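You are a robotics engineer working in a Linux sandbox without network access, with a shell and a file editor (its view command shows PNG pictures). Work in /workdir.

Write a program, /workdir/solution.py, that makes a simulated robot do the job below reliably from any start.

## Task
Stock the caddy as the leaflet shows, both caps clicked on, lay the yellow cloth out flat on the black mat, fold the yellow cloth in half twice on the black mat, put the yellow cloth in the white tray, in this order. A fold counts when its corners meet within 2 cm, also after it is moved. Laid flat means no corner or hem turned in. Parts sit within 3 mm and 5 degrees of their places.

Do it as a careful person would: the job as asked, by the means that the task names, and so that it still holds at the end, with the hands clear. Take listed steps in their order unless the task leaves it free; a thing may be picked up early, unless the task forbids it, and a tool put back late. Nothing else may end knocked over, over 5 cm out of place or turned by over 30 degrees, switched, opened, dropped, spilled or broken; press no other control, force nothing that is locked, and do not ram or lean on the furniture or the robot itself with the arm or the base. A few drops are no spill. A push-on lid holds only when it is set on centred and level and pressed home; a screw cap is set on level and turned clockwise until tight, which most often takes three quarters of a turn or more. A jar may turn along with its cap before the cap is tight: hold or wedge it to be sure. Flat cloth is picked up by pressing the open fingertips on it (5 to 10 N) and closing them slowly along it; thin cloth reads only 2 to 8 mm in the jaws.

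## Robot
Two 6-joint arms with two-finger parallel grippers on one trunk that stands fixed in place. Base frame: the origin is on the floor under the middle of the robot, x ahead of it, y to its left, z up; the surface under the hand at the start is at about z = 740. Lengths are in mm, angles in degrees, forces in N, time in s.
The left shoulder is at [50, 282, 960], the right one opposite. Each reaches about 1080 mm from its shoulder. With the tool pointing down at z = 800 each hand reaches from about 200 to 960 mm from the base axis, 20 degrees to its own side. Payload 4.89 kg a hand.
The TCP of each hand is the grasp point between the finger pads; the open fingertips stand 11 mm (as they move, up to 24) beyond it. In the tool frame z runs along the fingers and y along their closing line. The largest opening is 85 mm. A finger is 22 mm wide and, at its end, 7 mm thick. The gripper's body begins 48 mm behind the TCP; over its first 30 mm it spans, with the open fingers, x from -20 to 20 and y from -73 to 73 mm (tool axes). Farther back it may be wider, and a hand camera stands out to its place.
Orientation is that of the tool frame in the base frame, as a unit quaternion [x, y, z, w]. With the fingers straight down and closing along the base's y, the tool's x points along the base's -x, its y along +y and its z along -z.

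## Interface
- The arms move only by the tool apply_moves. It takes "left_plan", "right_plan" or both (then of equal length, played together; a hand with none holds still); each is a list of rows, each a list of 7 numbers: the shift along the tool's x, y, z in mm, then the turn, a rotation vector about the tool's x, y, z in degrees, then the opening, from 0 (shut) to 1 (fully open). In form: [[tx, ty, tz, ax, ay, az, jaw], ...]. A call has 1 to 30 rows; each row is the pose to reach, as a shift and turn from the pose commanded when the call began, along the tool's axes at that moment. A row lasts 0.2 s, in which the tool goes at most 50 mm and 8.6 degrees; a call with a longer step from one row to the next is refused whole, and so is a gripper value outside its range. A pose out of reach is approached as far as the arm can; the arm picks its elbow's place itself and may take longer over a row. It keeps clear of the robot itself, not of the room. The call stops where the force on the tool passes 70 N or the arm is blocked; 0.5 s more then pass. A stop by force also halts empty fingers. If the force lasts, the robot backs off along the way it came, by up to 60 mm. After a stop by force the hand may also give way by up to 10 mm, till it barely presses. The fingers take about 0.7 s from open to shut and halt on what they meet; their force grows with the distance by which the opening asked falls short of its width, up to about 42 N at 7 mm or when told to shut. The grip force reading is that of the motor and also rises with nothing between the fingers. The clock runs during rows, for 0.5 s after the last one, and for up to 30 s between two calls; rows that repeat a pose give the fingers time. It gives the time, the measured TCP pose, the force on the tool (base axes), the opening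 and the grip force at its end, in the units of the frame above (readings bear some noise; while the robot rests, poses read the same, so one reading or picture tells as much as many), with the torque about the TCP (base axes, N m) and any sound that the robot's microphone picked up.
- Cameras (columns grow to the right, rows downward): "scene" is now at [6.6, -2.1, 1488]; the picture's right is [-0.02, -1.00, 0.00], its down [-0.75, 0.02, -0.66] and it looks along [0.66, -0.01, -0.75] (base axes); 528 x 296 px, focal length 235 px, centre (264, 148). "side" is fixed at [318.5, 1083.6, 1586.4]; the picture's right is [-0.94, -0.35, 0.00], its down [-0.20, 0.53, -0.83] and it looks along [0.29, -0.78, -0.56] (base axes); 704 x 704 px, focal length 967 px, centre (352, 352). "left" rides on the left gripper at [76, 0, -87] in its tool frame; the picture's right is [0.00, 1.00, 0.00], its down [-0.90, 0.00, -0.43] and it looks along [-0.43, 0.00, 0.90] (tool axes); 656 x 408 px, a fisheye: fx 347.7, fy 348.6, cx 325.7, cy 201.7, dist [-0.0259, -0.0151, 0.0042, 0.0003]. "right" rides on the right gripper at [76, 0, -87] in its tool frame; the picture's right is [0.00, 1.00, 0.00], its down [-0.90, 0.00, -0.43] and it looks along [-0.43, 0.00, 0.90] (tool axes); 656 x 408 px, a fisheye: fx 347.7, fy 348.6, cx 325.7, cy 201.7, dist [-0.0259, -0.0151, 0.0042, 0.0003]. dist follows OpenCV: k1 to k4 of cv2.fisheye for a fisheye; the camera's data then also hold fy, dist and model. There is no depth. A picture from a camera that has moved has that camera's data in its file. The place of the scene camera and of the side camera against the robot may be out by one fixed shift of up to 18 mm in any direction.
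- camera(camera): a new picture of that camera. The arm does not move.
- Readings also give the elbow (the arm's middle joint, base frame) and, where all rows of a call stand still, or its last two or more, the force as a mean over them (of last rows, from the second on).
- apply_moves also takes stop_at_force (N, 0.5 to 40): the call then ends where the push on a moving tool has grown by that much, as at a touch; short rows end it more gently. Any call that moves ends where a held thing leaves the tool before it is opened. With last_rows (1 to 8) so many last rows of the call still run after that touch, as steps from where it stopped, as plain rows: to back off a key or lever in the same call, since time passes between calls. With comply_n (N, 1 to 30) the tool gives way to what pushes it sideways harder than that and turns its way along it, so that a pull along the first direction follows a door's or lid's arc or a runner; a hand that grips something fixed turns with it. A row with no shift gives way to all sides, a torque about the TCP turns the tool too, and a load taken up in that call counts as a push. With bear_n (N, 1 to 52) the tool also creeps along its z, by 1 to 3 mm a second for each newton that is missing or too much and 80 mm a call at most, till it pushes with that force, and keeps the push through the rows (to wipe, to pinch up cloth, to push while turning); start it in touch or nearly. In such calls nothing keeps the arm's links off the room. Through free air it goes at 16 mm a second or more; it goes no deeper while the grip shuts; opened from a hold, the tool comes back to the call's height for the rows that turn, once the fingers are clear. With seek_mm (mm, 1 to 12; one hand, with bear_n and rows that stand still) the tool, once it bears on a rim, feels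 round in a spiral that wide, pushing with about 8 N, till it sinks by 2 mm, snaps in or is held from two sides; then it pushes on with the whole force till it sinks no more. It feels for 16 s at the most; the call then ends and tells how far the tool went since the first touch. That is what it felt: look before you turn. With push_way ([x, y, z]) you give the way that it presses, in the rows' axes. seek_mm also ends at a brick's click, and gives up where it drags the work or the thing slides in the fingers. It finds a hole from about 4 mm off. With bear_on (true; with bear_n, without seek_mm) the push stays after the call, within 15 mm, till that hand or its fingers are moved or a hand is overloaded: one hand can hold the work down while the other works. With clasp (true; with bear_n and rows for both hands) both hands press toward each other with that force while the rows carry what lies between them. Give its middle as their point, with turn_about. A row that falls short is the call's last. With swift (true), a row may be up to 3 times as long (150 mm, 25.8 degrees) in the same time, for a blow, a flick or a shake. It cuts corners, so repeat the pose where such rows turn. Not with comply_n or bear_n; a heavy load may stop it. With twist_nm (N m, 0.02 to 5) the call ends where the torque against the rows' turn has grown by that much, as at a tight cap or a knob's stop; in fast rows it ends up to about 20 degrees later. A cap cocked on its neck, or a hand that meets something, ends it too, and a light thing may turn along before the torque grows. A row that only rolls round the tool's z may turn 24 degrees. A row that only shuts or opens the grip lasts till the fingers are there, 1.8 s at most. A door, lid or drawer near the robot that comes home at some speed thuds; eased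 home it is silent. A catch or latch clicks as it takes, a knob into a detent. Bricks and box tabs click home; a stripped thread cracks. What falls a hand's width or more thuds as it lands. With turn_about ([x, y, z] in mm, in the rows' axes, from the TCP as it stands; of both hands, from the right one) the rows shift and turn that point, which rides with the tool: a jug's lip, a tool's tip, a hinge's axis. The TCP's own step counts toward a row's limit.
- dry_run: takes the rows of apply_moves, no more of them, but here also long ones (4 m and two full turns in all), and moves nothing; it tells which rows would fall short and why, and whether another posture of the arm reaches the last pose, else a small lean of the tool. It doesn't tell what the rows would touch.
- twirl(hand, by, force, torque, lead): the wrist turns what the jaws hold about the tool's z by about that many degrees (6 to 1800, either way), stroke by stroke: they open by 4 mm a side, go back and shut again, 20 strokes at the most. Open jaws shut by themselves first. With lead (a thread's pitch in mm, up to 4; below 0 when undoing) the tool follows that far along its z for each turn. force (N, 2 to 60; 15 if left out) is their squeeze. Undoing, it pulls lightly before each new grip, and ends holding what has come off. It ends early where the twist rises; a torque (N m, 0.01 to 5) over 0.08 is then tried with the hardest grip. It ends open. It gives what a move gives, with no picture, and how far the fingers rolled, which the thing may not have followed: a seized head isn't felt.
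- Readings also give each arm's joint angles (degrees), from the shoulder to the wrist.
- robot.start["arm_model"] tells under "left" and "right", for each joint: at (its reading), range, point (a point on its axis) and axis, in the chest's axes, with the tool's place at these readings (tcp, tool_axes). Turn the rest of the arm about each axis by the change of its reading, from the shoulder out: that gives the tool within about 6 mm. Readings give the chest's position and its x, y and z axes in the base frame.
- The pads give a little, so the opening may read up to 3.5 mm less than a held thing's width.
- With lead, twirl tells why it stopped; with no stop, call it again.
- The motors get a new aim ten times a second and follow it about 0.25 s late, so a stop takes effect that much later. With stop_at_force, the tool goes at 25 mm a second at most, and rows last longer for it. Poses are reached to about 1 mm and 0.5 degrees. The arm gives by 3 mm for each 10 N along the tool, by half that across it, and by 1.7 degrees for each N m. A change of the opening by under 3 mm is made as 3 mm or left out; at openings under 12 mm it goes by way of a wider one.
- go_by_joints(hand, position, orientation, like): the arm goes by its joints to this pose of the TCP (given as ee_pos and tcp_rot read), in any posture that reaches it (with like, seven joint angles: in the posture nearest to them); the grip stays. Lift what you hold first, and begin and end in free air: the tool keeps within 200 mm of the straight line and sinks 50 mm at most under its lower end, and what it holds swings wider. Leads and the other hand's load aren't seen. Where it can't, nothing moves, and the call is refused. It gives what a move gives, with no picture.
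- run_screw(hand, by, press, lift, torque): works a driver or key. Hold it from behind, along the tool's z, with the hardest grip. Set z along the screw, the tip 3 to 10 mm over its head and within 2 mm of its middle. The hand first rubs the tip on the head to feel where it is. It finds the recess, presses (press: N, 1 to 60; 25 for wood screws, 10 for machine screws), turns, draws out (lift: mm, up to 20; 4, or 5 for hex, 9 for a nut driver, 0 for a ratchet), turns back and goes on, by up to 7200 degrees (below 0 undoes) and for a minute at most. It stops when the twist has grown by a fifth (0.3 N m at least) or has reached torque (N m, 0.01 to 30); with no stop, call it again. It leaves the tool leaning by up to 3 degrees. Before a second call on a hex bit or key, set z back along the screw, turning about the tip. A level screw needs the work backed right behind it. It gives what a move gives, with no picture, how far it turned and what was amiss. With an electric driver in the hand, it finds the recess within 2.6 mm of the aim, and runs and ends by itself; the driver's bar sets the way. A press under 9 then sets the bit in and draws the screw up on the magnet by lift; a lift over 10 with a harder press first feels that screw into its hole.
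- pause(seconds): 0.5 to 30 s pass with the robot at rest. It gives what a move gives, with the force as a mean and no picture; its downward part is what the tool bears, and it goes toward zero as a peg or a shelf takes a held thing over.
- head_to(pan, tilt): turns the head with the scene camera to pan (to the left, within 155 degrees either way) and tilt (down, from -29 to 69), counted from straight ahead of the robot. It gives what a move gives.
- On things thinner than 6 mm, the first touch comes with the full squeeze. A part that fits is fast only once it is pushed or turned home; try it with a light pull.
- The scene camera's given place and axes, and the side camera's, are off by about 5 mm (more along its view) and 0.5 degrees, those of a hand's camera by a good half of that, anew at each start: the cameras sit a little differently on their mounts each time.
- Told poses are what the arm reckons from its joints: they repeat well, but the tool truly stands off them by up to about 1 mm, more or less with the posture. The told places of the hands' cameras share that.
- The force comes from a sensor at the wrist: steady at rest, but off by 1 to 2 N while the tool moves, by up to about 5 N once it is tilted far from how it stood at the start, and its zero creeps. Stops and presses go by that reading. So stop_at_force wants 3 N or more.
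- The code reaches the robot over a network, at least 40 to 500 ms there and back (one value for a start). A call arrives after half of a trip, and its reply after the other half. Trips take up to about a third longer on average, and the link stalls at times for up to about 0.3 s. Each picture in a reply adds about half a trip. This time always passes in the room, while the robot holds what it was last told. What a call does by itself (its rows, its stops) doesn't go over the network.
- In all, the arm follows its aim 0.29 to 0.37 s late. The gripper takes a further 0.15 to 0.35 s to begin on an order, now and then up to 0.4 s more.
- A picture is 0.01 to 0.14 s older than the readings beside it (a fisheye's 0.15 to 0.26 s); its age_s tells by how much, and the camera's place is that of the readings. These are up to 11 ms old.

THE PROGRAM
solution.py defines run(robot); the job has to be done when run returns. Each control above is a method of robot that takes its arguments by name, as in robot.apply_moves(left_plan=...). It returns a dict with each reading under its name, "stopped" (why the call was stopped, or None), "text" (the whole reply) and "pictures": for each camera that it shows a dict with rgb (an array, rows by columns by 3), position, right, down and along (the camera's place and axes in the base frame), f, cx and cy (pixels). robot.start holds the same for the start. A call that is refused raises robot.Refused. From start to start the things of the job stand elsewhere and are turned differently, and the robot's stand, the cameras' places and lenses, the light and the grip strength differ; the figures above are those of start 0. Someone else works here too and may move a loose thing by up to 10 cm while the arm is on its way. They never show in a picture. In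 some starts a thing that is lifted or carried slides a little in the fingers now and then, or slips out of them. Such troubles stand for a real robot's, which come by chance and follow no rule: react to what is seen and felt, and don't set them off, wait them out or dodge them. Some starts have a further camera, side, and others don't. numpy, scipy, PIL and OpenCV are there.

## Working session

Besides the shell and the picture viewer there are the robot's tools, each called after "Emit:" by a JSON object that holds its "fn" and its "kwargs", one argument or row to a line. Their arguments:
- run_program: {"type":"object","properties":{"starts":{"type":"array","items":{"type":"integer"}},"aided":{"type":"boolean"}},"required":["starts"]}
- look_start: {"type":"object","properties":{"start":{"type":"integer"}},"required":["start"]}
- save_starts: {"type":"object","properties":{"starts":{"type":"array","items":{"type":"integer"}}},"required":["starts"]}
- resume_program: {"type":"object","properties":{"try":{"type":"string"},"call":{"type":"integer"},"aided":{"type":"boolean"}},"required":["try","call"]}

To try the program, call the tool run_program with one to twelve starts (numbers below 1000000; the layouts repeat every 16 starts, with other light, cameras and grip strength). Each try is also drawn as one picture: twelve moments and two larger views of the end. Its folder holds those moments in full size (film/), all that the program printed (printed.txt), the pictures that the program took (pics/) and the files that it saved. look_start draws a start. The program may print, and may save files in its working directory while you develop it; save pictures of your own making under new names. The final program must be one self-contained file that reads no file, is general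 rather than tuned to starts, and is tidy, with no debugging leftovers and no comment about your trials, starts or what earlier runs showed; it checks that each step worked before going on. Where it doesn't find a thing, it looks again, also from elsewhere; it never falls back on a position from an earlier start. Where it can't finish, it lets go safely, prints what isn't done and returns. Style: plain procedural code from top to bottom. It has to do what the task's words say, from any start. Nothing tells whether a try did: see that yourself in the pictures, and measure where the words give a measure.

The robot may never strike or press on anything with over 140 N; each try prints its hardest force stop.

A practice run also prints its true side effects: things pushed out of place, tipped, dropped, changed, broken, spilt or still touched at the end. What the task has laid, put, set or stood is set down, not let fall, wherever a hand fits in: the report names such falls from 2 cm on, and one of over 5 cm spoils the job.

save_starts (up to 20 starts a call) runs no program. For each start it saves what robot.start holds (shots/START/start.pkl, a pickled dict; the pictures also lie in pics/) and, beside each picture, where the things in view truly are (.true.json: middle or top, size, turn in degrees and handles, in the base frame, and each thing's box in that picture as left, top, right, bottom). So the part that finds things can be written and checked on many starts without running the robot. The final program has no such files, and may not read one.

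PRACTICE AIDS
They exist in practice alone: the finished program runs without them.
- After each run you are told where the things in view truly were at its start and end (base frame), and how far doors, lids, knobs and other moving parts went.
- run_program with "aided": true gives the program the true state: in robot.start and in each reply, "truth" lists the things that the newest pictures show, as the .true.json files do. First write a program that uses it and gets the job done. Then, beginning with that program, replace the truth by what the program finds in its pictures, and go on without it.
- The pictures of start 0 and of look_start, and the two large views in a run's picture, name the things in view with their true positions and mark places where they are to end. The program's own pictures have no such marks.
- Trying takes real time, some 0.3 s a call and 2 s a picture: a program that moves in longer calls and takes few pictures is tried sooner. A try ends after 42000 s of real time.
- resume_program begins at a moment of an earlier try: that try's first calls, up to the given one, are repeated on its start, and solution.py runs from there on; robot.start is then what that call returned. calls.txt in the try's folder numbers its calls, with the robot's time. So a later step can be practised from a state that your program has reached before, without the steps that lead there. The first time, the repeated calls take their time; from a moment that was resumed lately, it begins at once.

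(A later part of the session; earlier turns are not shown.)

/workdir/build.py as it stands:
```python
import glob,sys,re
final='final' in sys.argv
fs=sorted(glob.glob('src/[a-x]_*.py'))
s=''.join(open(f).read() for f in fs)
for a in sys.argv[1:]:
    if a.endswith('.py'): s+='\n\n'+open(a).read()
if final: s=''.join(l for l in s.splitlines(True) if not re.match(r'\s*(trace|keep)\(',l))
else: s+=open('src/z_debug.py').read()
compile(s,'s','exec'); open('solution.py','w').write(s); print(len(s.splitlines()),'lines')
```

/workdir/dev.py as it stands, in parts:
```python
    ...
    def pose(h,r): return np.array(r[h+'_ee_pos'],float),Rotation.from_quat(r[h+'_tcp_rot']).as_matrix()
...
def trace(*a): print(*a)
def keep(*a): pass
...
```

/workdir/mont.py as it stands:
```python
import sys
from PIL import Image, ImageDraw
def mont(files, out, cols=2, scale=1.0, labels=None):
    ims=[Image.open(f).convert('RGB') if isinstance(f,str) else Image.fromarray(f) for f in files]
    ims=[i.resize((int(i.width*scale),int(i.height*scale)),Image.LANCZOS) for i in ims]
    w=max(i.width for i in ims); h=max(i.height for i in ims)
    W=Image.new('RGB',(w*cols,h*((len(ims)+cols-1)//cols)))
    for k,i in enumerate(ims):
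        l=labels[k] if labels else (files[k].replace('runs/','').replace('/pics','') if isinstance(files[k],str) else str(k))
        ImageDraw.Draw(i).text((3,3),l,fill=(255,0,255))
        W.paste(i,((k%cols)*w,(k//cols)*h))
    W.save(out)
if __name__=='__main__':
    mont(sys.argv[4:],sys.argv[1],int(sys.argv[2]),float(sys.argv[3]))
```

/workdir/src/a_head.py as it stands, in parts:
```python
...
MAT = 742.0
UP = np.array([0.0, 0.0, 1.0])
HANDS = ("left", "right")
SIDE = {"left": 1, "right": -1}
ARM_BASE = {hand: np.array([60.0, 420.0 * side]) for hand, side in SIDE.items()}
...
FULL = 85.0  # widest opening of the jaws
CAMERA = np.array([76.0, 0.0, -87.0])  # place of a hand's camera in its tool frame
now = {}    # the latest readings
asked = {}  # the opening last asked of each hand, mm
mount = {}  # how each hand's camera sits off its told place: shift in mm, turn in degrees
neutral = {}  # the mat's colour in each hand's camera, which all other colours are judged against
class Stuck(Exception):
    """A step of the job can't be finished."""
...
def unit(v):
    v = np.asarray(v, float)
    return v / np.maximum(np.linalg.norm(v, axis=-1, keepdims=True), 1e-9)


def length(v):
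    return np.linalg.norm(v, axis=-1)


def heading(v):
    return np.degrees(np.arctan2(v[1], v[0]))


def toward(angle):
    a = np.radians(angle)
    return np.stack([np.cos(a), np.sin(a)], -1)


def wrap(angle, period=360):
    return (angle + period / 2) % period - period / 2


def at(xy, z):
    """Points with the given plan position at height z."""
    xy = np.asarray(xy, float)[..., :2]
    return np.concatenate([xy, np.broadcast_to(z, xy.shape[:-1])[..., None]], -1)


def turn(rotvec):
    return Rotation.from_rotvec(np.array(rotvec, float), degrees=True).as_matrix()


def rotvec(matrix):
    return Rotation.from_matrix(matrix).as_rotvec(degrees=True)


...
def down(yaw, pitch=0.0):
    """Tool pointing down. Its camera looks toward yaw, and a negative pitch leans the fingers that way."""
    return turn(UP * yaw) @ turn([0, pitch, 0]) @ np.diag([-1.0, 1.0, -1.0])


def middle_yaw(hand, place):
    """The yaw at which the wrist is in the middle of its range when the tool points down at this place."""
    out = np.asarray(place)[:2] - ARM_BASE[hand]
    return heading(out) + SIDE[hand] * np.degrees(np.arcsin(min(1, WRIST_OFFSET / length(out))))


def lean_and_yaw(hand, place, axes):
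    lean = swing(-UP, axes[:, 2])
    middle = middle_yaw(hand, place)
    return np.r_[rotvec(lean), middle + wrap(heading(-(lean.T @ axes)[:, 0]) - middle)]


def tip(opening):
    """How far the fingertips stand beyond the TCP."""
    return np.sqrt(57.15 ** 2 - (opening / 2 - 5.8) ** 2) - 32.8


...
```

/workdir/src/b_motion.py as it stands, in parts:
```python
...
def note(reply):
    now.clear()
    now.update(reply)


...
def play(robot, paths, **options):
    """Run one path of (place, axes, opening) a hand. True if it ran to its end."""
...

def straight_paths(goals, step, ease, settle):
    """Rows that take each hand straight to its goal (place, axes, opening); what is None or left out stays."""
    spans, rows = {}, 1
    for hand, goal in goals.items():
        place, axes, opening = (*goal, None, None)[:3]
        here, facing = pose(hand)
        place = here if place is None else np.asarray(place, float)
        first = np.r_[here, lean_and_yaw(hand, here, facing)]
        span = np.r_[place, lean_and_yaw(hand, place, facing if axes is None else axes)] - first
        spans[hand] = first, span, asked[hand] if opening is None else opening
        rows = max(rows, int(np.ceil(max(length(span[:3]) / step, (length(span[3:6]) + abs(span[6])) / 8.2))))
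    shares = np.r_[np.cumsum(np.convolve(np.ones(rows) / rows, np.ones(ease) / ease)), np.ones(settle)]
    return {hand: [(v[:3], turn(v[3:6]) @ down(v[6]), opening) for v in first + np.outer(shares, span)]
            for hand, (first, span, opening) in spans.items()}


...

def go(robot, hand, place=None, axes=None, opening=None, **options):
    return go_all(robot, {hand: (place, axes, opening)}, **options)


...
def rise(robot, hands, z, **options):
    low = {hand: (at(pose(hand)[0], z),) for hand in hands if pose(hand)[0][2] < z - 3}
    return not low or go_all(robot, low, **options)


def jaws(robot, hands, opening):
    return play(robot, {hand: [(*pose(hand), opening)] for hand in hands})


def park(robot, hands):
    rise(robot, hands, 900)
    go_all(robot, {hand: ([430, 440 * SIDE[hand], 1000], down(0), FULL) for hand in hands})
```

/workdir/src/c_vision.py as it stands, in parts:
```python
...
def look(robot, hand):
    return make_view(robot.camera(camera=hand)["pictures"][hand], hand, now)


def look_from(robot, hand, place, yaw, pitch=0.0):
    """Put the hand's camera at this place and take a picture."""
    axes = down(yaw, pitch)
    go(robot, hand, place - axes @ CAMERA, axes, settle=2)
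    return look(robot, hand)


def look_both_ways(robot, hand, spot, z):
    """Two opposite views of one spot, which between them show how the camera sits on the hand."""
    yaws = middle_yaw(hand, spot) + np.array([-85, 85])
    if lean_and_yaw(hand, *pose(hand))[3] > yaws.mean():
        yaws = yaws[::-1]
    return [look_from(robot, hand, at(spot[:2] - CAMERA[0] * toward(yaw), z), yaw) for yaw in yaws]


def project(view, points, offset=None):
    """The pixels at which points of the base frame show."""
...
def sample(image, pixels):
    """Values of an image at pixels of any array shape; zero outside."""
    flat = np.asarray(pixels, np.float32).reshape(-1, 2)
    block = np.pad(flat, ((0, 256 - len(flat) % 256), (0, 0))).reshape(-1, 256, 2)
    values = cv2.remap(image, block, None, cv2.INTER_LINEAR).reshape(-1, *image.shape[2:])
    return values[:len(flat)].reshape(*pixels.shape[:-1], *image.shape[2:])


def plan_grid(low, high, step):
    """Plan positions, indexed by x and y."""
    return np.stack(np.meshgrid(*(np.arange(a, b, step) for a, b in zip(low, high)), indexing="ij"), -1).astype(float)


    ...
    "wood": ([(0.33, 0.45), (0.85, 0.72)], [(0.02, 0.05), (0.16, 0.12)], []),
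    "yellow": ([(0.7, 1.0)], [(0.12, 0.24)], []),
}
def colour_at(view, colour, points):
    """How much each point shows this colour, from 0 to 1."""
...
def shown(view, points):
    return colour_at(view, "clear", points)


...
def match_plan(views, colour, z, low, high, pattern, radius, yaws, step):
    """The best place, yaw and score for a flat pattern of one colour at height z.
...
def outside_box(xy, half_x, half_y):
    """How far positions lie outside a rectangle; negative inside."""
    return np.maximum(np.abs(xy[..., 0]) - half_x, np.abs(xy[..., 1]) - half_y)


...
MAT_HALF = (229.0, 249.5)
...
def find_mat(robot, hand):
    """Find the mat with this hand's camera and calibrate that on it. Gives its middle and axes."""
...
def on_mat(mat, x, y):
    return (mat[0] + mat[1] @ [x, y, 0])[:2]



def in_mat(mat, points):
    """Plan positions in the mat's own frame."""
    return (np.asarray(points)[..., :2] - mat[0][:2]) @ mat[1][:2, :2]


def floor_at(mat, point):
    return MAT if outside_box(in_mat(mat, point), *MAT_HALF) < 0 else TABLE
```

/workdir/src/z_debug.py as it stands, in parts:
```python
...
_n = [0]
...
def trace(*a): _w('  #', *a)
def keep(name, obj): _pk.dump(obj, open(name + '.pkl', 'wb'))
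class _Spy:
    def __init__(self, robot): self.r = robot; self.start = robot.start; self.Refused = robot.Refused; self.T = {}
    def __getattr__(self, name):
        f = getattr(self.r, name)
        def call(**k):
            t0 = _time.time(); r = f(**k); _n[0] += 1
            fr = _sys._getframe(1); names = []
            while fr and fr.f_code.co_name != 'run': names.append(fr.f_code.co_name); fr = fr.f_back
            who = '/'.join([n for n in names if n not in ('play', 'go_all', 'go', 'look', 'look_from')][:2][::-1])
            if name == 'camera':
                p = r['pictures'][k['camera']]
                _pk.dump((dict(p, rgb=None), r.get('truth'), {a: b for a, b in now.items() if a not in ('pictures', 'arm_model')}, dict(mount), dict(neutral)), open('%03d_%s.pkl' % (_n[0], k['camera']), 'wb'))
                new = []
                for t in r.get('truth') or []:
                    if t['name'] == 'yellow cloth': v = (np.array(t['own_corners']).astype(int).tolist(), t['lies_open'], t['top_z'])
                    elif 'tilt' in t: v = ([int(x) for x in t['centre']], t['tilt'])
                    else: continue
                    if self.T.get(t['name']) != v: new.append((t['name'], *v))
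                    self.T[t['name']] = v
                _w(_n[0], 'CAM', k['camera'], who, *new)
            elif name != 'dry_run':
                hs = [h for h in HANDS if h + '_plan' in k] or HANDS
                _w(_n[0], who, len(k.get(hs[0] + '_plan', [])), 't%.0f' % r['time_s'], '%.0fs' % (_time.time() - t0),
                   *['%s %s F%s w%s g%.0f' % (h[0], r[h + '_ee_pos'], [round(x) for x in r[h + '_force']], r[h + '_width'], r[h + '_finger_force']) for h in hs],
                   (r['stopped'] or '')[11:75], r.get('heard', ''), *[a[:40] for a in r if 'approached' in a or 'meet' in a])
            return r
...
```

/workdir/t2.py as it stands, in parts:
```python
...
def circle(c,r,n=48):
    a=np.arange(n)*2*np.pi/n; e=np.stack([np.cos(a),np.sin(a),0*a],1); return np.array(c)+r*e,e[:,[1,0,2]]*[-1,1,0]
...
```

```bash
cd /workdir && python3 - <<'E'
s=open('src/b_motion.py').read()
a=s.index('def straight_paths'); b=s.index('def go(robot')
s=s[:a]+'''def go_through(robot, ways, step=45, ease=1, settle=0, **options):
    """Take each hand through its list of goals (place, axes, opening); what is None or left out stays as it is."""
    knots, openings = {}, dict(asked)
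    for hand, goals in ways.items():
        state = [*pose(hand), asked[hand]]
        knots[hand] = []
        for goal in [(), *goals]:
            state = [old if new is None else new for old, new in zip(state, (*goal, None, None, None))]
            knots[hand].append(np.r_[state[0], lean_and_yaw(hand, *state[:2])])
        openings[hand] = state[2]
    spans = np.diff(list(knots.values()), axis=1)
    rows = np.maximum(length(spans[..., :3]) / step, (length(spans[..., 3:6]) + np.abs(spans[..., 6])) / 8.2).max(0)
    times = np.r_[0, np.cumsum(rows + 1e-6)]
    count = int(np.ceil(times[-1]))
    ticks = times[-1] * np.r_[np.cumsum(np.convolve(np.ones(count) / count, np.ones(ease) / ease)), np.ones(settle)]
    paths = {}
    for hand in ways:
        states = np.transpose([np.interp(ticks, times, column) for column in np.transpose(knots[hand])])
        paths[hand] = [(v[:3], turn(v[3:6]) @ down(v[6]), openings[hand]) for v in states]
    return play(robot, paths, **options)


def go_all(robot, goals, **options):
    return go_through(robot, {hand: [goal] for hand, goal in goals.items()}, **options)


'''+s[b:]
open('src/b_motion.py','w').write(s)
s=open('src/c_vision.py').read()
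s=s.replace('"yellow": ([(0.7, 1.0)], [(0.12, 0.24)], [])','"yellow": ([(0.55, 0.8)], [(0.14, 0.24)], [])')
open('src/c_vision.py','w').write(s)
E
cat > src/f_outline.py <<'E'


# ---------------------------------------------------------------- seeing the cloth

CLOTH = 290.0  # the length of its sides


def left_of(v):
    return np.stack([-v[..., 1], v[..., 0]], -1)


def area_of(outline):
    return cv2.contourArea(np.float32(outline), True)


def depth_in(outline, point):
    """How far a point lies inside an outline; negative outside."""
    return cv2.pointPolygonTest(np.float32(outline), (float(point[0]), float(point[1])), True)


def trace_outline(views, low, high, z=MAT + 2):
    """The cloth's outline in plan, anticlockwise with a point every 2 mm, and whether all of it was in view."""
    grid = at(plan_grid(low, high, 1.5), z)
    seen = sum(shown(view, grid) for view in views)
    weights = [shown(view, grid) * unit(view["position"] - grid)[..., 2] ** 16 for view in views]
    yellow = sum(w * colour_at(view, "yellow", grid) for w, view in zip(weights, views)) / (sum(weights) + 1e-12)
    blobs = cv2.findContours(np.uint8(cv2.GaussianBlur(yellow, (0, 0), 0.7).T > 0.5), cv2.RETR_EXTERNAL, cv2.CHAIN_APPROX_NONE)[0]
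    cells = max(blobs, key=cv2.contourArea)[:, 0] if blobs else None
    if cells is None or cv2.contourArea(cells) < 900:
        return None, False
    whole = (cv2.erode(np.uint8(seen > 0.5), np.ones((7, 7)))[tuple(cells.T)] == 0).sum() < 4
    points = np.mean([np.roll(grid[tuple(cells.T)][:, :2], k, 0) for k in (-1, 0, 1)], 0)
    points = points if area_of(points) > 0 else points[::-1]
    along = np.r_[0, np.cumsum(length(np.diff(points, axis=0)))]
    return np.transpose([np.interp(np.arange(0, along[-1], 2), along, column) for column in points.T]), whole


def see_cloth(robot, mat, hand="right"):
    """The cloth's outline, from as many views as it takes to see all of it."""
    views, outline = [], None
    for x, y, pitch in ((-170, 50 * SIDE[hand], 5), (-10, 70 * SIDE[hand], 0), (50, -330, -12), (-170, -330, 5), (-60, 150, -10)):
        if hand == "right" or y > -200:
            rise(robot, [hand], 900)
            views.append(look_from(robot, hand, at(on_mat(mat, x, y), 1170), 0, pitch))
            outline, whole = trace_outline(views, mat[0][:2] - [330, 600], mat[0][:2] + [560, 450])
            if whole and len(views) > 1:
                break
    if outline is None:
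        raise Stuck("the yellow cloth was not found")
    trace("outline", len(views), whole, area_of(outline) / CLOTH ** 2, in_mat(mat, outline).min(0), in_mat(mat, outline).max(0))
    keep("outline", (views, outline))
    return outline


def corners_of(outline):
    """The outline's sharp corners: their index, place, the ways of the sides before and after, and their angle."""
    before, after = np.roll(outline, 18, 0) - outline, np.roll(outline, -18, 0) - outline
    angles = (heading(before.T) - heading(after.T)) % 360
    sharpest = angles <= np.min([np.roll(angles, k) for k in range(-12, 13)], 0)
    corners = []
    for i in np.flatnonzero(sharpest & (angles < 128)):
        sides = [outline[(i + way * np.arange(6, 31)) % len(outline)] for way in (-1, 1)]
        back, ahead = (unit(side[-8:].mean(0) - side[:8].mean(0)) for side in sides)
        corners.append(dict(index=i, place=outline[i], back=back, ahead=ahead, angle=(heading(back) - heading(ahead)) % 360))
    return corners


def stretch_of(outline, first, last):
    return outline[np.arange(first, first + (last - first) % len(outline) + 1) % len(outline)]


def bow_of(points):
    """How far a stretch of outline strays from the straight line between its ends."""
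    return np.abs((points - points[0]) @ left_of(unit(points[-1] - points[0]))).max()


def whole_hems(outline):
    """The stretches of the outline that look like a whole hem: their two corners, and how far they are from perfect."""
    corners, hems = corners_of(outline), []
    for a, b in zip(corners, corners[1:] + corners[:1]):
        span = length(b["place"] - a["place"])
        if CLOTH - 50 < span < CLOTH + 14:
            bow = bow_of(stretch_of(outline, a["index"], b["index"]))
            flaw = abs(span - CLOTH) / 40 + bow / 30 + (abs(a["angle"] - 90) + abs(b["angle"] - 90)) / 40
            if flaw < 2.2:
                hems.append((a, b, flaw))
    return hems


def quad_of(outline):
    """The corners, anticlockwise, of the four-sided figure whose sides best follow the outline."""
    corners = cv2.boxPoints(cv2.minAreaRect(np.float32(outline))).astype(float)
    corners = corners if area_of(corners) > 0 else corners[::-1]
    ends = [length(outline - corner).argmin() for corner in corners]
    lines = []
    for k in range(4):
        side = stretch_of(outline, ends[k], ends[(k + 1) % 4])
        if len(side) < 20:
            return corners
        way, point = cv2.fitLine(np.float32(side[4:-4]), cv2.DIST_HUBER, 0, 0.01, 0.01).reshape(2, 2)
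        lines.append(np.r_[left_of(way), -left_of(way) @ point])
    meets = np.cross(np.roll(lines, 1, 0), lines)
    return meets[:, :2] / meets[:, 2:] if np.abs(meets[:, 2]).min() > 0.5 else corners


def lies_flat(mat, outline):
    """Whether the whole cloth is spread on the mat, with no corner or hem turned in."""
    quad = quad_of(outline)
    sides = length(quad - np.roll(quad, 1, 0))
    missing = [-depth_in(outline, corner) for corner in quad]
    trace("flat?", area_of(outline) / CLOTH ** 2, sides, np.array(missing))
    return (area_of(outline) > 0.96 * CLOTH ** 2 and sides.min() > CLOTH - 11 and max(missing) < 9
            and outside_box(in_mat(mat, outline), *MAT_HALF).max() < -5)


def still_there(view, outline, place):
    """Whether the cloth near a place still lies as the outline has it."""
    spots = plan_grid(place[:2] - 70, place[:2] + 71, 10).reshape(-1, 2)
    depths = np.array([depth_in(outline, spot) for spot in spots])
    telling = (np.abs(depths) > 12) & (shown(view, at(spots, MAT)) > 0.9)
    agree = ((colour_at(view, "yellow", at(spots, MAT)) > 0.4) == (depths > 0))[telling]
    trace("still there", agree.mean(), len(agree))
    return agree.sum() >= 0.8 * len(agree)
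E
cat > src/g_spread.py <<'E'


# ---------------------------------------------------------------- laying the cloth out

PINCH = 34.0  # the opening with which cloth is pinched
MIDDLE = (20.0, -50.0)  # where on the mat the cloth is laid out, well away from the caddy


def other(hand):
    return HANDS[hand == "left"]


def fingertips(hand):
    place, axes = pose(hand)
    return place + axes[:, 2] * tip(0)


def tips_at(point, yaw, lean=(0.0, 0.0)):
    """The pose with the shut fingertips at a point and the hand leaning toward lean, whose length is in degrees."""
    axes = turn(at(left_of(np.asarray(lean, float)), 0)) @ down(yaw)
    return point - axes[:, 2] * tip(0), axes


def yaw_across(hand, place, way):
    """The yaw at which the fingers close along a way, with the camera on the hand's own side."""
    liked = middle_yaw(hand, place) - 45 * SIDE[hand]
    return liked + wrap(heading(way) + 90 - liked, 180)


def has_cloth(hand):
    return asked[hand] == 0 and now[hand + "_width"] > 0.4


def pinch(robot, mat, outline, grips, opening=PINCH):
    """Pinch the cloth at a (place, closing way) for each hand. True if they all hold it."""
    hands = list(grips)
    floors = {hand: floor_at(mat, place) + tip(opening) for hand, (place, _) in grips.items()}
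    rise(robot, hands, 890)
    if not go_all(robot, {hand: (at(place, 890), down(yaw_across(hand, place, way)), opening) for hand, (place, way) in grips.items()}):
        return False
    go_all(robot, {hand: (at(grips[hand][0], floors[hand] + 45),) for hand in hands}, ease=2)
    for hand in hands:
        go(robot, hand, at(grips[hand][0], floors[hand] + 5), step=5, stop_at_force=4)
    if outline is not None and not still_there(look(robot, hands[0]), outline, grips[hands[0]][0]):
        return False
    play(robot, {hand: [(*pose(hand), opening)] * 8 for hand in hands}, bear_n=5)
    jaws(robot, hands, 0)
    go_all(robot, {hand: (pose(hand)[0] + 10 * UP,) for hand in hands}, step=5)
    keep("shot", [look(robot, hand) for hand in hands])
    return all(has_cloth(hand) for hand in hands)


def leave_cloth(robot, hands):
    """Bring whatever cloth these hands hold down to the table, open them and lift them clear."""
    holding = [hand for hand in hands if has_cloth(hand) and pose(hand)[0][2] > 800]
    if holding:
        go_all(robot, {hand: (at(pose(hand)[0], min(pose(hand)[0][2], 880)),) for hand in holding}, ease=2)
        go_all(robot, {hand: (at(pose(hand)[0], 790),) for hand in holding}, step=5, stop_at_force=5)
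    jaws(robot, hands, 50)
    rise(robot, hands, 900, step=30)


def lay_train(robot, mat, hand, yaw):
    """Let the cloth hang from one hand and lay it down stretched out behind it, toward the robot."""
    y, lean = MIDDLE[1] + 20, -40 * unit(on_mat(mat, 170, 0) - ARM_BASE[hand])
    start = fingertips(hand)
    lifted = go_through(robot, {hand: [(pose(hand)[0] + UP * max(900 - start[2], 0),),
                                       tips_at(at(on_mat(mat, 60, y), 1180), yaw, lean),
                                       tips_at(at(on_mat(mat, 170, y), 1170), yaw, lean)]}, step=35, ease=5, settle=5)
    keep("shot", robot.camera(camera="scene"))
    return lifted and go_through(robot, {hand: [tips_at(at(on_mat(mat, -190, y), MAT + 45), yaw),
                                                tips_at(at(on_mat(mat, -235, y), MAT + 20), yaw)]}, ease=2)


def tip_grip(outline, point):
    """Where and along which way to pinch the outline's tip at this point."""
    near = outline[length(outline - point) < 50]
    inward = unit(near.mean(0) - point)
    if depth_in(outline, point + 24 * inward) < 5:
        inward = unit(outline.mean(0) - point)
    return point + 24 * inward, inward


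def take_tip(robot, mat, outline, attempt):
    """Pinch one of the cloth's outermost tips. Gives the hand that holds it, or None."""
    hand = "left" if in_mat(mat, outline.mean(0))[1] > 60 else "right"
    merit = length(outline - outline.mean(0)) - 3 * np.maximum(length(outline - ARM_BASE[hand]) - 860, 0)
    merit -= 3 * np.maximum(-MAT_HALF[0] - in_mat(mat, outline)[:, 0], 0)
    for _ in range(attempt % 3):
        merit[length(outline - outline[merit.argmax()]) < 60] = -1000
    point = outline[merit.argmax()]
    out = unit(point - outline.mean(0))
    close, _ = trace_outline([look_from(robot, hand, at(point, 1030), middle_yaw(hand, point), 5)], point - 90, point + 90)
    if close is not None:
        point = close[((close - point) @ out - 0.3 * length(close - point)).argmax()]
        if pinch(robot, mat, None, {hand: tip_grip(close, point)}, 44):
            return hand
    leave_cloth(robot, [hand])
    return None


def hem_grip(outline, end):
    """A grip on a hem some way from the corner at the end of the train, or None if that corner doesn't lie open."""
    corner = min(corners_of(outline), key=lambda c: length(c["place"] - end), default=None)
    if corner is None or length(corner["place"] - end) > 15 or not 68 < corner["angle"] < 110:
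        trace("end corner", corner and corner["angle"])
        return None
    best = 0, None
    for way in (-1, 1):
        side = outline[(corner["index"] + way * np.arange(75)) % len(outline)]
        run = max(n for n in range(3, 76) if n == 3 or bow_of(side[:n]) < 5)
        inward = way * left_of(unit(side[run - 1] - side[0]))
        best = max(best, (run, (side[min(int(0.65 * run), 42)] + 13 * inward, inward)), key=lambda b: b[0])
        trace("end corner", corner["angle"], 2 * run)
    return best[1] if best[0] >= 38 else None


def open_out(robot, mat, hand):
    """From one hand's hold on any part of the cloth, lay it down with a whole hem lying open.

    The end of the hanging cloth is a corner. The hands take that in turn till the cloth hangs by a corner, at full
    length. Then the free hand takes a hem near the end, and the cloth is laid down stretched between the two.
    """
    turns = 0
    for _ in range(7):
        if not lay_train(robot, mat, hand, -SIDE[hand] * (90, 20, -50, 150)[turns % 4]) or not has_cloth(hand):
            break
        free, held = other(hand), fingertips(hand)[:2]
        view = look_from(robot, free, at(on_mat(mat, 110, MIDDLE[1] + 20 + 130 * SIDE[free]), 1080), -90 * SIDE[free], 4)
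        outline, _ = trace_outline([view], mat[0][:2] - [150, 300], mat[0][:2] + [300, 300])
        keep("outline", ([view], outline))
        if outline is None:
            break
        end = outline[length(outline - held).argmax()]
        full_length = length(end - held) > 1.2 * CLOTH
        trace("train", hand, length(end - held), in_mat(mat, end))
        grip = hem_grip(outline, end) if full_length else None
        if grip:
            if pinch(robot, mat, outline, {free: grip}):
                lay_stretched(robot, mat)
                break
            turns += 1
        elif full_length and turns < 2:
            turns += 1
        elif pinch(robot, mat, None, {free: tip_grip(outline, end)}):
            hand, free, turns = free, hand, 0
        leave_cloth(robot, [free])
        park(robot, [free])


def between_hands(mat, x, z, span, lean=0.0):
    """Poses of both hands, side by side over the mat and leaning toward the robot."""
    yaw = heading(mat[1][:, 0])
    return {hand: tips_at(at(on_mat(mat, x, MIDDLE[1] + side * span / 2), z), yaw - 90 * side, -lean * toward(yaw))
            for hand, side in SIDE.items()}


def carry_between(robot, mat, span, stations, **options):
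    poses = [between_hands(mat, x, z, span, *lean) for x, z, *lean in stations]
    moved = go_through(robot, {hand: [both[hand] for both in poses] for hand in HANDS}, **options)
    return moved and all(has_cloth(hand) for hand in HANDS)


def hang_between(robot, mat, span):
    """Lift the cloth by both hands and swing it round till it hangs across the mat."""
    left, right = fingertips("left"), fingertips("right")
    first, last = heading(left - right), heading(mat[1][:, 1])
    yaws = {hand: lean_and_yaw(hand, *pose(hand))[3] for hand in HANDS}
    ways = {hand: [] for hand in HANDS}
    for share, z in ((0, 830), (0.25, 920), (0.5, 990), (0.75, 1040), (1, 1065)):
        middle = (1 - share) * (left + right)[:2] / 2 + share * on_mat(mat, 40, MIDDLE[1])
        across = toward(first + share * wrap(last - first)) * (span / 2 - 10 * np.sin(np.pi * share))
        for hand, side in SIDE.items():
            ways[hand].append(tips_at(at(middle + side * across, z), (1 - share) * yaws[hand] + share * (last - 90 - 90 * side)))
    return go_through(robot, ways, step=35, ease=4, settle=2) and all(has_cloth(hand) for hand in HANDS)


def lay_stretched(robot, mat):
    span = length(fingertips("left") - fingertips("right"))
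    if hang_between(robot, mat, span):
        keep("shot", robot.camera(camera="scene"))
        carry_between(robot, mat, span, [(120, 1040), (120, 1000), (-80, MAT + 40), (-140, MAT + 20)], ease=3)


def lay_by_hem(robot, mat, outline, a, b):
    """Take a hem by its two corners, let the cloth hang and lay it down toward the robot."""
    inward = left_of(unit(b["place"] - a["place"]))
    grips = []
    for corner, hem, side in ((a, a["ahead"], a["back"]), (b, b["back"], b["ahead"])):
        grips.append((corner["place"] + 14 * hem + 13 * side, inward))
    grips.sort(key=lambda grip: -in_mat(mat, grip[0])[1])
    span = length(grips[0][0] - grips[1][0])
    if not (pinch(robot, mat, outline, dict(zip(HANDS, grips))) and hang_between(robot, mat, span)):
        return
    span = max(span, min(span + 15, CLOTH - 30))
    keep("shot", robot.camera(camera="scene"))
    near = MIDDLE[0] - CLOTH / 2
    if inward @ mat[1][:2, 0] < 0:
        # The cloth comes down on its other face, and the pinched hem on top of it: leaning fingers let that spring open.
        if carry_between(robot, mat, span, [(195, 1050, 20), (195, 1020, 20), (near + 75, MAT + 45, 50), (near + 30, MAT + 24, 50)], ease=3):
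            slip_off(robot, HANDS, -mat[1][:2, 0])
    elif carry_between(robot, mat, span, [(195, 1050, 20), (195, 1020, 20), (near + 65, MAT + 35), (near + 19, MAT + 10)], ease=3):
        jaws(robot, HANDS, 19)
        go_all(robot, {hand: (pose(hand)[0] + mat[1] @ [-5, 0, 60],) for hand in HANDS})


def slip_off(robot, hands, way):
    """Open leaning fingers and draw them out from under the hem."""
    keep("shot", [look(robot, hand) for hand in hands])
    jaws(robot, hands, 32)
    keep("shot", [look(robot, hand) for hand in hands])
    go_through(robot, {hand: [(pose(hand)[0] + at(way * out, up),) for out, up in ((50, 0), (70, 30))] for hand in hands}, step=12)
    keep("shot", [look(robot, hand) for hand in hands])


def spread_cloth(robot, mat):
    """Work on the cloth till it lies flat on the mat. Gives its outline."""
    misses = lays = 0
    for _ in range(14):
        outline = see_cloth(robot, mat)
        if lies_flat(mat, outline):
            return outline
        hems = whole_hems(outline) if area_of(outline) > 0.4 * CLOTH ** 2 and lays < 4 else []
        trace("hems", [(in_mat(mat, a["place"]).round(), in_mat(mat, b["place"]).round(), round(flaw, 2)) for a, b, flaw in hems])
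        if hems:
            a, b, _ = min(hems, key=lambda hem: hem[2] - 0.8 * unit(hem[1]["place"] - hem[0]["place"]) @ mat[1][:2, 1])
            lay_by_hem(robot, mat, outline, a, b)
            lays += 1
        else:
            hand, lays = take_tip(robot, mat, outline, misses), 0
            misses = 0 if hand else misses + 1
            if hand:
                park(robot, [other(hand)])
                open_out(robot, mat, hand)
        leave_cloth(robot, HANDS)
        park(robot, ["left"])
    raise Stuck("the cloth could not be laid out flat")
E
cat > src/h_fold.py <<'E'


# ---------------------------------------------------------------- folding the cloth and putting it away

TRAY_HALF = 102.5
TRAY_RIM = 764.0


def quad_toward(outline, way):
    """The outline's four corners, anticlockwise, beginning with the two that lie farthest back along a way."""
    quad = quad_of(outline)
    return np.roll(quad, -((quad + np.roll(quad, -1, 0)) @ way).argmin(), 0)


def arc_over(start, end, yaw, height, last_z, angles):
    way = unit(end - start)
    return [tips_at(at(start + (end - start) * (1 - np.cos(a)) / 2, MAT + last_z * a / np.pi + height * np.sin(a)), yaw, way * 50 * a / np.pi)
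            for a in np.radians(angles)]


def fold_once(robot, mat, outline):
    """Fold the far hem onto the near one."""
    far_right, far_left, near_left, near_right = quad_toward(outline, -mat[1][:2, 0])
    across, way = unit(far_left - far_right), unit(near_left + near_right - far_left - far_right)
    grips = {"left": (far_left - 14 * across + 13 * way, way), "right": (far_right + 14 * across + 13 * way, way)}
    if not pinch(robot, mat, outline, grips):
        return
    goals = {"left": near_left, "right": near_right}
    for angles in (range(20, 101, 20), range(120, 181, 20)):
        ends = {hand: goals[hand] - 14 * SIDE[hand] * across - 30 * way for hand in HANDS}
        if not go_through(robot, {hand: arc_over(grips[hand][0], ends[hand], yaw_across(hand, *grips[hand]), 75, 26, angles) for hand in HANDS}, step=25, ease=2, settle=1):
            return
        for hand in HANDS:
            seen, _ = trace_outline([look(robot, hand)], goals[hand] - 70, goals[hand] + 70)
            if seen is not None:
                corner = seen[(seen @ (way + SIDE[hand] * across)).argmax()]
                trace("lower corner", hand, goals[hand], corner)
                if length(corner - goals[hand]) < 35:
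                    goals[hand] = corner
    slip_off(robot, HANDS, way)


def fold_again(robot, mat, outline):
    """Fold the left end onto the right one."""
    far_left, near_left, near_right, far_right = quad_toward(outline, -mat[1][:2, 1])
    way = unit(near_right + far_right - near_left - far_left)
    start, end = 0.6 * near_left + 0.4 * far_left + 13 * way, 0.6 * near_right + 0.4 * far_right - 30 * way
    if not pinch(robot, mat, outline, {"right": (start, way)}):
        return
    for angles in (range(20, 101, 20), range(120, 181, 20)):
        if not go_through(robot, {"right": arc_over(start, end, yaw_across("right", start, way), 75, 29, angles)}, step=25, ease=2, settle=1):
            return
        seen, _ = trace_outline([look(robot, "right")], near_right - 70, near_right + 70)
        if seen is not None:
            corner = seen[(seen @ (way - left_of(way))).argmax()]
            trace("lower corner", near_right, corner)
            if length(corner - near_right) < 35:
                end, near_right = end + corner - near_right, corner
    slip_off(robot, ["right"], way)


def tray_pattern(xy):
    out = outside_box(xy, TRAY_HALF, TRAY_HALF)
    return np.where((out > -30) & (out < 12), -np.sign(out), 0)


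def find_tray(robot, mat):
    """The middle of the tray's rim, and its axes."""
    for x, y in ((-70, -365), (-130, -440), (20, -300)):
        spot = on_mat(mat, x, y)
        for _ in range(2):
            rise(robot, ["right"], 900)
            view = look_from(robot, "right", at(spot, 1120), 0, 22)
            before = spot
            spot, yaw, score = match_plan([view], "white", TRAY_RIM, spot - 280, spot + 280, tray_pattern, 170, range(-44, 46, 2), 3)
            trace("tray", spot, yaw, score)
            if score < 0.5:
                break
            if length(spot - before) < 50:
                return at(spot, TRAY_RIM), turn(UP * yaw)
    raise Stuck("the white tray was not found")


def put_away(robot, mat, outline):
    tray = find_tray(robot, mat)
    far_left, near_left, near_right, far_right = quad = quad_toward(outline, -mat[1][:2, 1])
    inward = left_of(unit(far_right - near_right))
    grip = 0.62 * near_right + 0.38 * far_right + 18 * inward
    if not pinch(robot, mat, outline, {"right": (grip, inward)}, 46):
        return
    yaw = heading(tray[1][:, 0])
    x, y = (grip - quad.mean(0)) @ -left_of(inward), (grip - quad.mean(0)) @ inward
    ways = [tips_at(at(grip + 40 * inward, MAT + 90), yaw), tips_at(at(grip + 60 * inward, MAT + 200), yaw), tips_at(at(on_mat(tray, x, 60), MAT + 200), yaw)]
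    if not go_through(robot, {"right": ways}, step=25, ease=4, settle=4):
        return
    keep("shot", (robot.camera(camera="scene"), look(robot, "right")))
    ways = [tips_at(at(on_mat(tray, x, side), MAT + z), yaw) for side, z in ((65, 150), (50, 120), (y + 25, 50), (y, 16))]
    if go_through(robot, {"right": ways}, step=15, ease=2):
        keep("shot", look(robot, "right"))
        jaws(robot, ["right"], 40)
        keep("shot", look(robot, "right"))


def fold_and_put_away(robot, mat):
    outline = spread_cloth(robot, mat)
    for step in (fold_once, fold_again, put_away):
        step(robot, mat, outline)
        leave_cloth(robot, HANDS)
        park(robot, ["left"])
        outline = see_cloth(robot, mat)
        trace("AFTER", step.__name__, length(quad_of(outline) - np.roll(quad_of(outline), 1, 0)))
    keep("shot", look_both_ways(robot, "right", outline.mean(0), 1000))
E
cat > x_cloth.py <<'E'
def run(robot):
    note(robot.start)
    for hand in HANDS:
        asked[hand], mount[hand] = FULL, np.zeros(6)
    try:
        park(robot, ["right"])
        mat = find_mat(robot, "left")
        park(robot, ["left"])
        find_mat(robot, "right")
        fold_and_put_away(robot, mat)
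    except Stuck as trouble:
        print("Not done:", trouble)
E
python3 - <<'E'
s=open('/workdir/src/z_debug.py').read()
s=s.replace("def keep(name, obj): _pk.dump(obj, open(name + '.pkl', 'wb'))","""def keep(name, obj):
    if name == 'outline' and obj[1] is not None:
        views, o = obj; c = (o.min(0) + o.max(0)) / 2; g = at(plan_grid(c - 230, c + 230, 1.0)[:460, :460], MAT + 2)
        w = [shown(v, g) * unit(v['position'] - g)[..., 2] ** 16 + 1e-12 for v in views]
        im = (sum(a[..., None] * sample(v['rgb'], project(v, g)) for a, v in zip(w, views)) / sum(w)[..., None]).astype(np.uint8)
        for p in o[::3]: cv2.circle(im, tuple(np.round(p - c + 230).astype(int)[::-1].tolist()), 0, (255, 0, 0), -1)
        cv2.imwrite('o%03d.png' % _n[0], im[::-1, ::-1, ::-1])
_T0 = _time.time()
LIMIT = 2700""")
s=s.replace("            t0 = _time.time(); r = f(**k); _n[0] += 1","            if _time.time() - _T0 > LIMIT: raise Stuck('time')\n            t0 = _time.time(); r = f(**k); _n[0] += 1")
open('/workdir/src/z_debug.py','w').write(s)
E
python3 build.py x_cloth.py; cat > fake.py <<'E'
# kinematic stand-in: catches crashes and refused rows only
from dev import *
import dev,tr
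class R:
    class Refused(Exception): pass
    def __init__(s,poly): s.r={k:v for k,v in tr.start(0).items() if k!='pictures'}; s.r['stopped']=None; s.pic=tr.start(0)['pictures']; s.poly=poly; s.n=0
    def apply_moves(s,**k):
        s.n+=1
        for h in HANDS:
            if h+'_plan' in k:
                P=np.array(k[h+'_plan']); assert len(P)<=30 and 0<=P[:,6].min() and P[:,6].max()<=1
                Q=np.vstack([np.zeros(7),P]); assert length(np.diff(Q[:,:3],axis=0)).max()<=50
                assert max(length(rotvec(turn(a[3:6]).T@turn(b[3:6]))) for a,b in zip(Q,Q[1:]))<=8.6
                p,a=pose(h,s.r); s.r[h+'_ee_pos']=p+a@P[-1,:3]; s.r[h+'_tcp_rot']=Rotation.from_matrix(a@turn(P[-1,3:6])).as_quat(); s.r[h+'_width']=max(P[-1,6]*85,2)
        return dict(s.r)
    def camera(s,camera):
        if camera not in HANDS: return {}
        v=dict(s.pic[camera]); p,a=pose(camera,s.r); v['position']=p+a@CAMERA
        v['right'],v['down'],v['along']=a@[0,1,0],a@unit([-.9,0,-.43]),a@unit([-.43,0,.9])
        U=plan_grid((0,0),(408,656),1)[...,::-1]; q=(U-[v['cx'],v['cy']])/[v['f'],v['fy']]; A=np.linspace(0,1.5,300); t=np.interp(length(q),A*np.polyval([*v['dist'][::-1],1],A**2),A)
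        d=np.concatenate([unit(q)*np.sin(t)[...,None],np.cos(t)[...,None]],-1)@np.array([v['right'],v['down'],v['along']])
        X=v['position']+d*((743-v['position'][2])/np.minimum(d[...,2:],-.01))
        W=np.full((1600,1400,3),(150,120,80),np.uint8); W[800-270:800+229,683-229:683+229]=45; W[800-487:800-282,502:707]=180
        cv2.fillPoly(W,[np.int32(np.array(s.poly)+[0,800])],(185,150,38))
        v['rgb']=sample(W,X[...,:2]+[0,800]); return {'pictures':{camera:v}}
def begin(poly):
    r=R(poly); note(r.r)
    for h in HANDS: asked[h]=85; mount[h]=np.zeros(6); neutral[h]=np.array([0,0,np.log(53)])
    return r,[np.array([683,-21,742.]),np.eye(3)]
if __name__=='__main__':
    sq=[(550,-210),(840,-210),(840,80),(550,80)]
    r,mat=begin(sq); fold_and_put_away(r,mat)
    o=see_cloth(r,mat); h=whole_hems(o); print([x[2] for x in h])
    for x in h[:3]: lay_by_hem(r,mat,o,*x[:2])
    r,mat=begin([(440,-50),(740,-150),(840,-50),(740,50)]); o=see_cloth(r,mat); open_out(r,mat,take_tip(r,mat,o,0))
E
python3 fake.py 2>&1 | tail -32 | cut -c1-150
```

```text
1496 lines
outline 2 True 0.9981094466856847 [-133.5 -189. ] [157.5 100.5]
flat? 0.9981094466856847 [289.43 289.5  290.35 289.5 ] [1.47 1.49 1.4  0.68]
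still there 1.0 121
lower corner left [549.5  79.5] [550.09  78.69]
lower corner right [ 549.5 -210. ] [ 550.35 -208.71]
outline 2 True 0.9981094466856847 [-133.5 -189. ] [157.5 100.5]
AFTER fold_once [289.43 289.5  290.35 289.5 ]
still there 1.0 126
lower corner [ 549.5 -210. ] [ 551.5 -209.5]
lower corner [ 551.5 -209.5] [ 576.  -210.5]
outline 2 True 0.9981094466856847 [-133.5 -189. ] [157.5 100.5]
AFTER fold_again [289.43 289.5  290.35 289.5 ]
tray [ 606. -384.] -2 0.6775215
still there 1.0 122
outline 2 True 0.9981094466856847 [-133.5 -189. ] [157.5 100.5]
AFTER put_away [289.43 289.5  290.35 289.5 ]
outline 2 True 0.9981094466856847 [-133.5 -189. ] [157.5 100.5]
[np.float64(0.1388739721012636), np.float64(0.1083856876891577), np.float64(0.11483471387227215), np.float64(0.10063069547298845)]
still there 1.0 121
still there 1.0 127
still there 1.0 121
outline 2 True 0.4753851800599611 [-240.85 -128.5 ] [155.5   70.44]
train right 390.8191678277105 [155.81 -27.94]
end corner 90.00000000000006 148
end corner 90.00000000000006 146
still there 1.0 124
```

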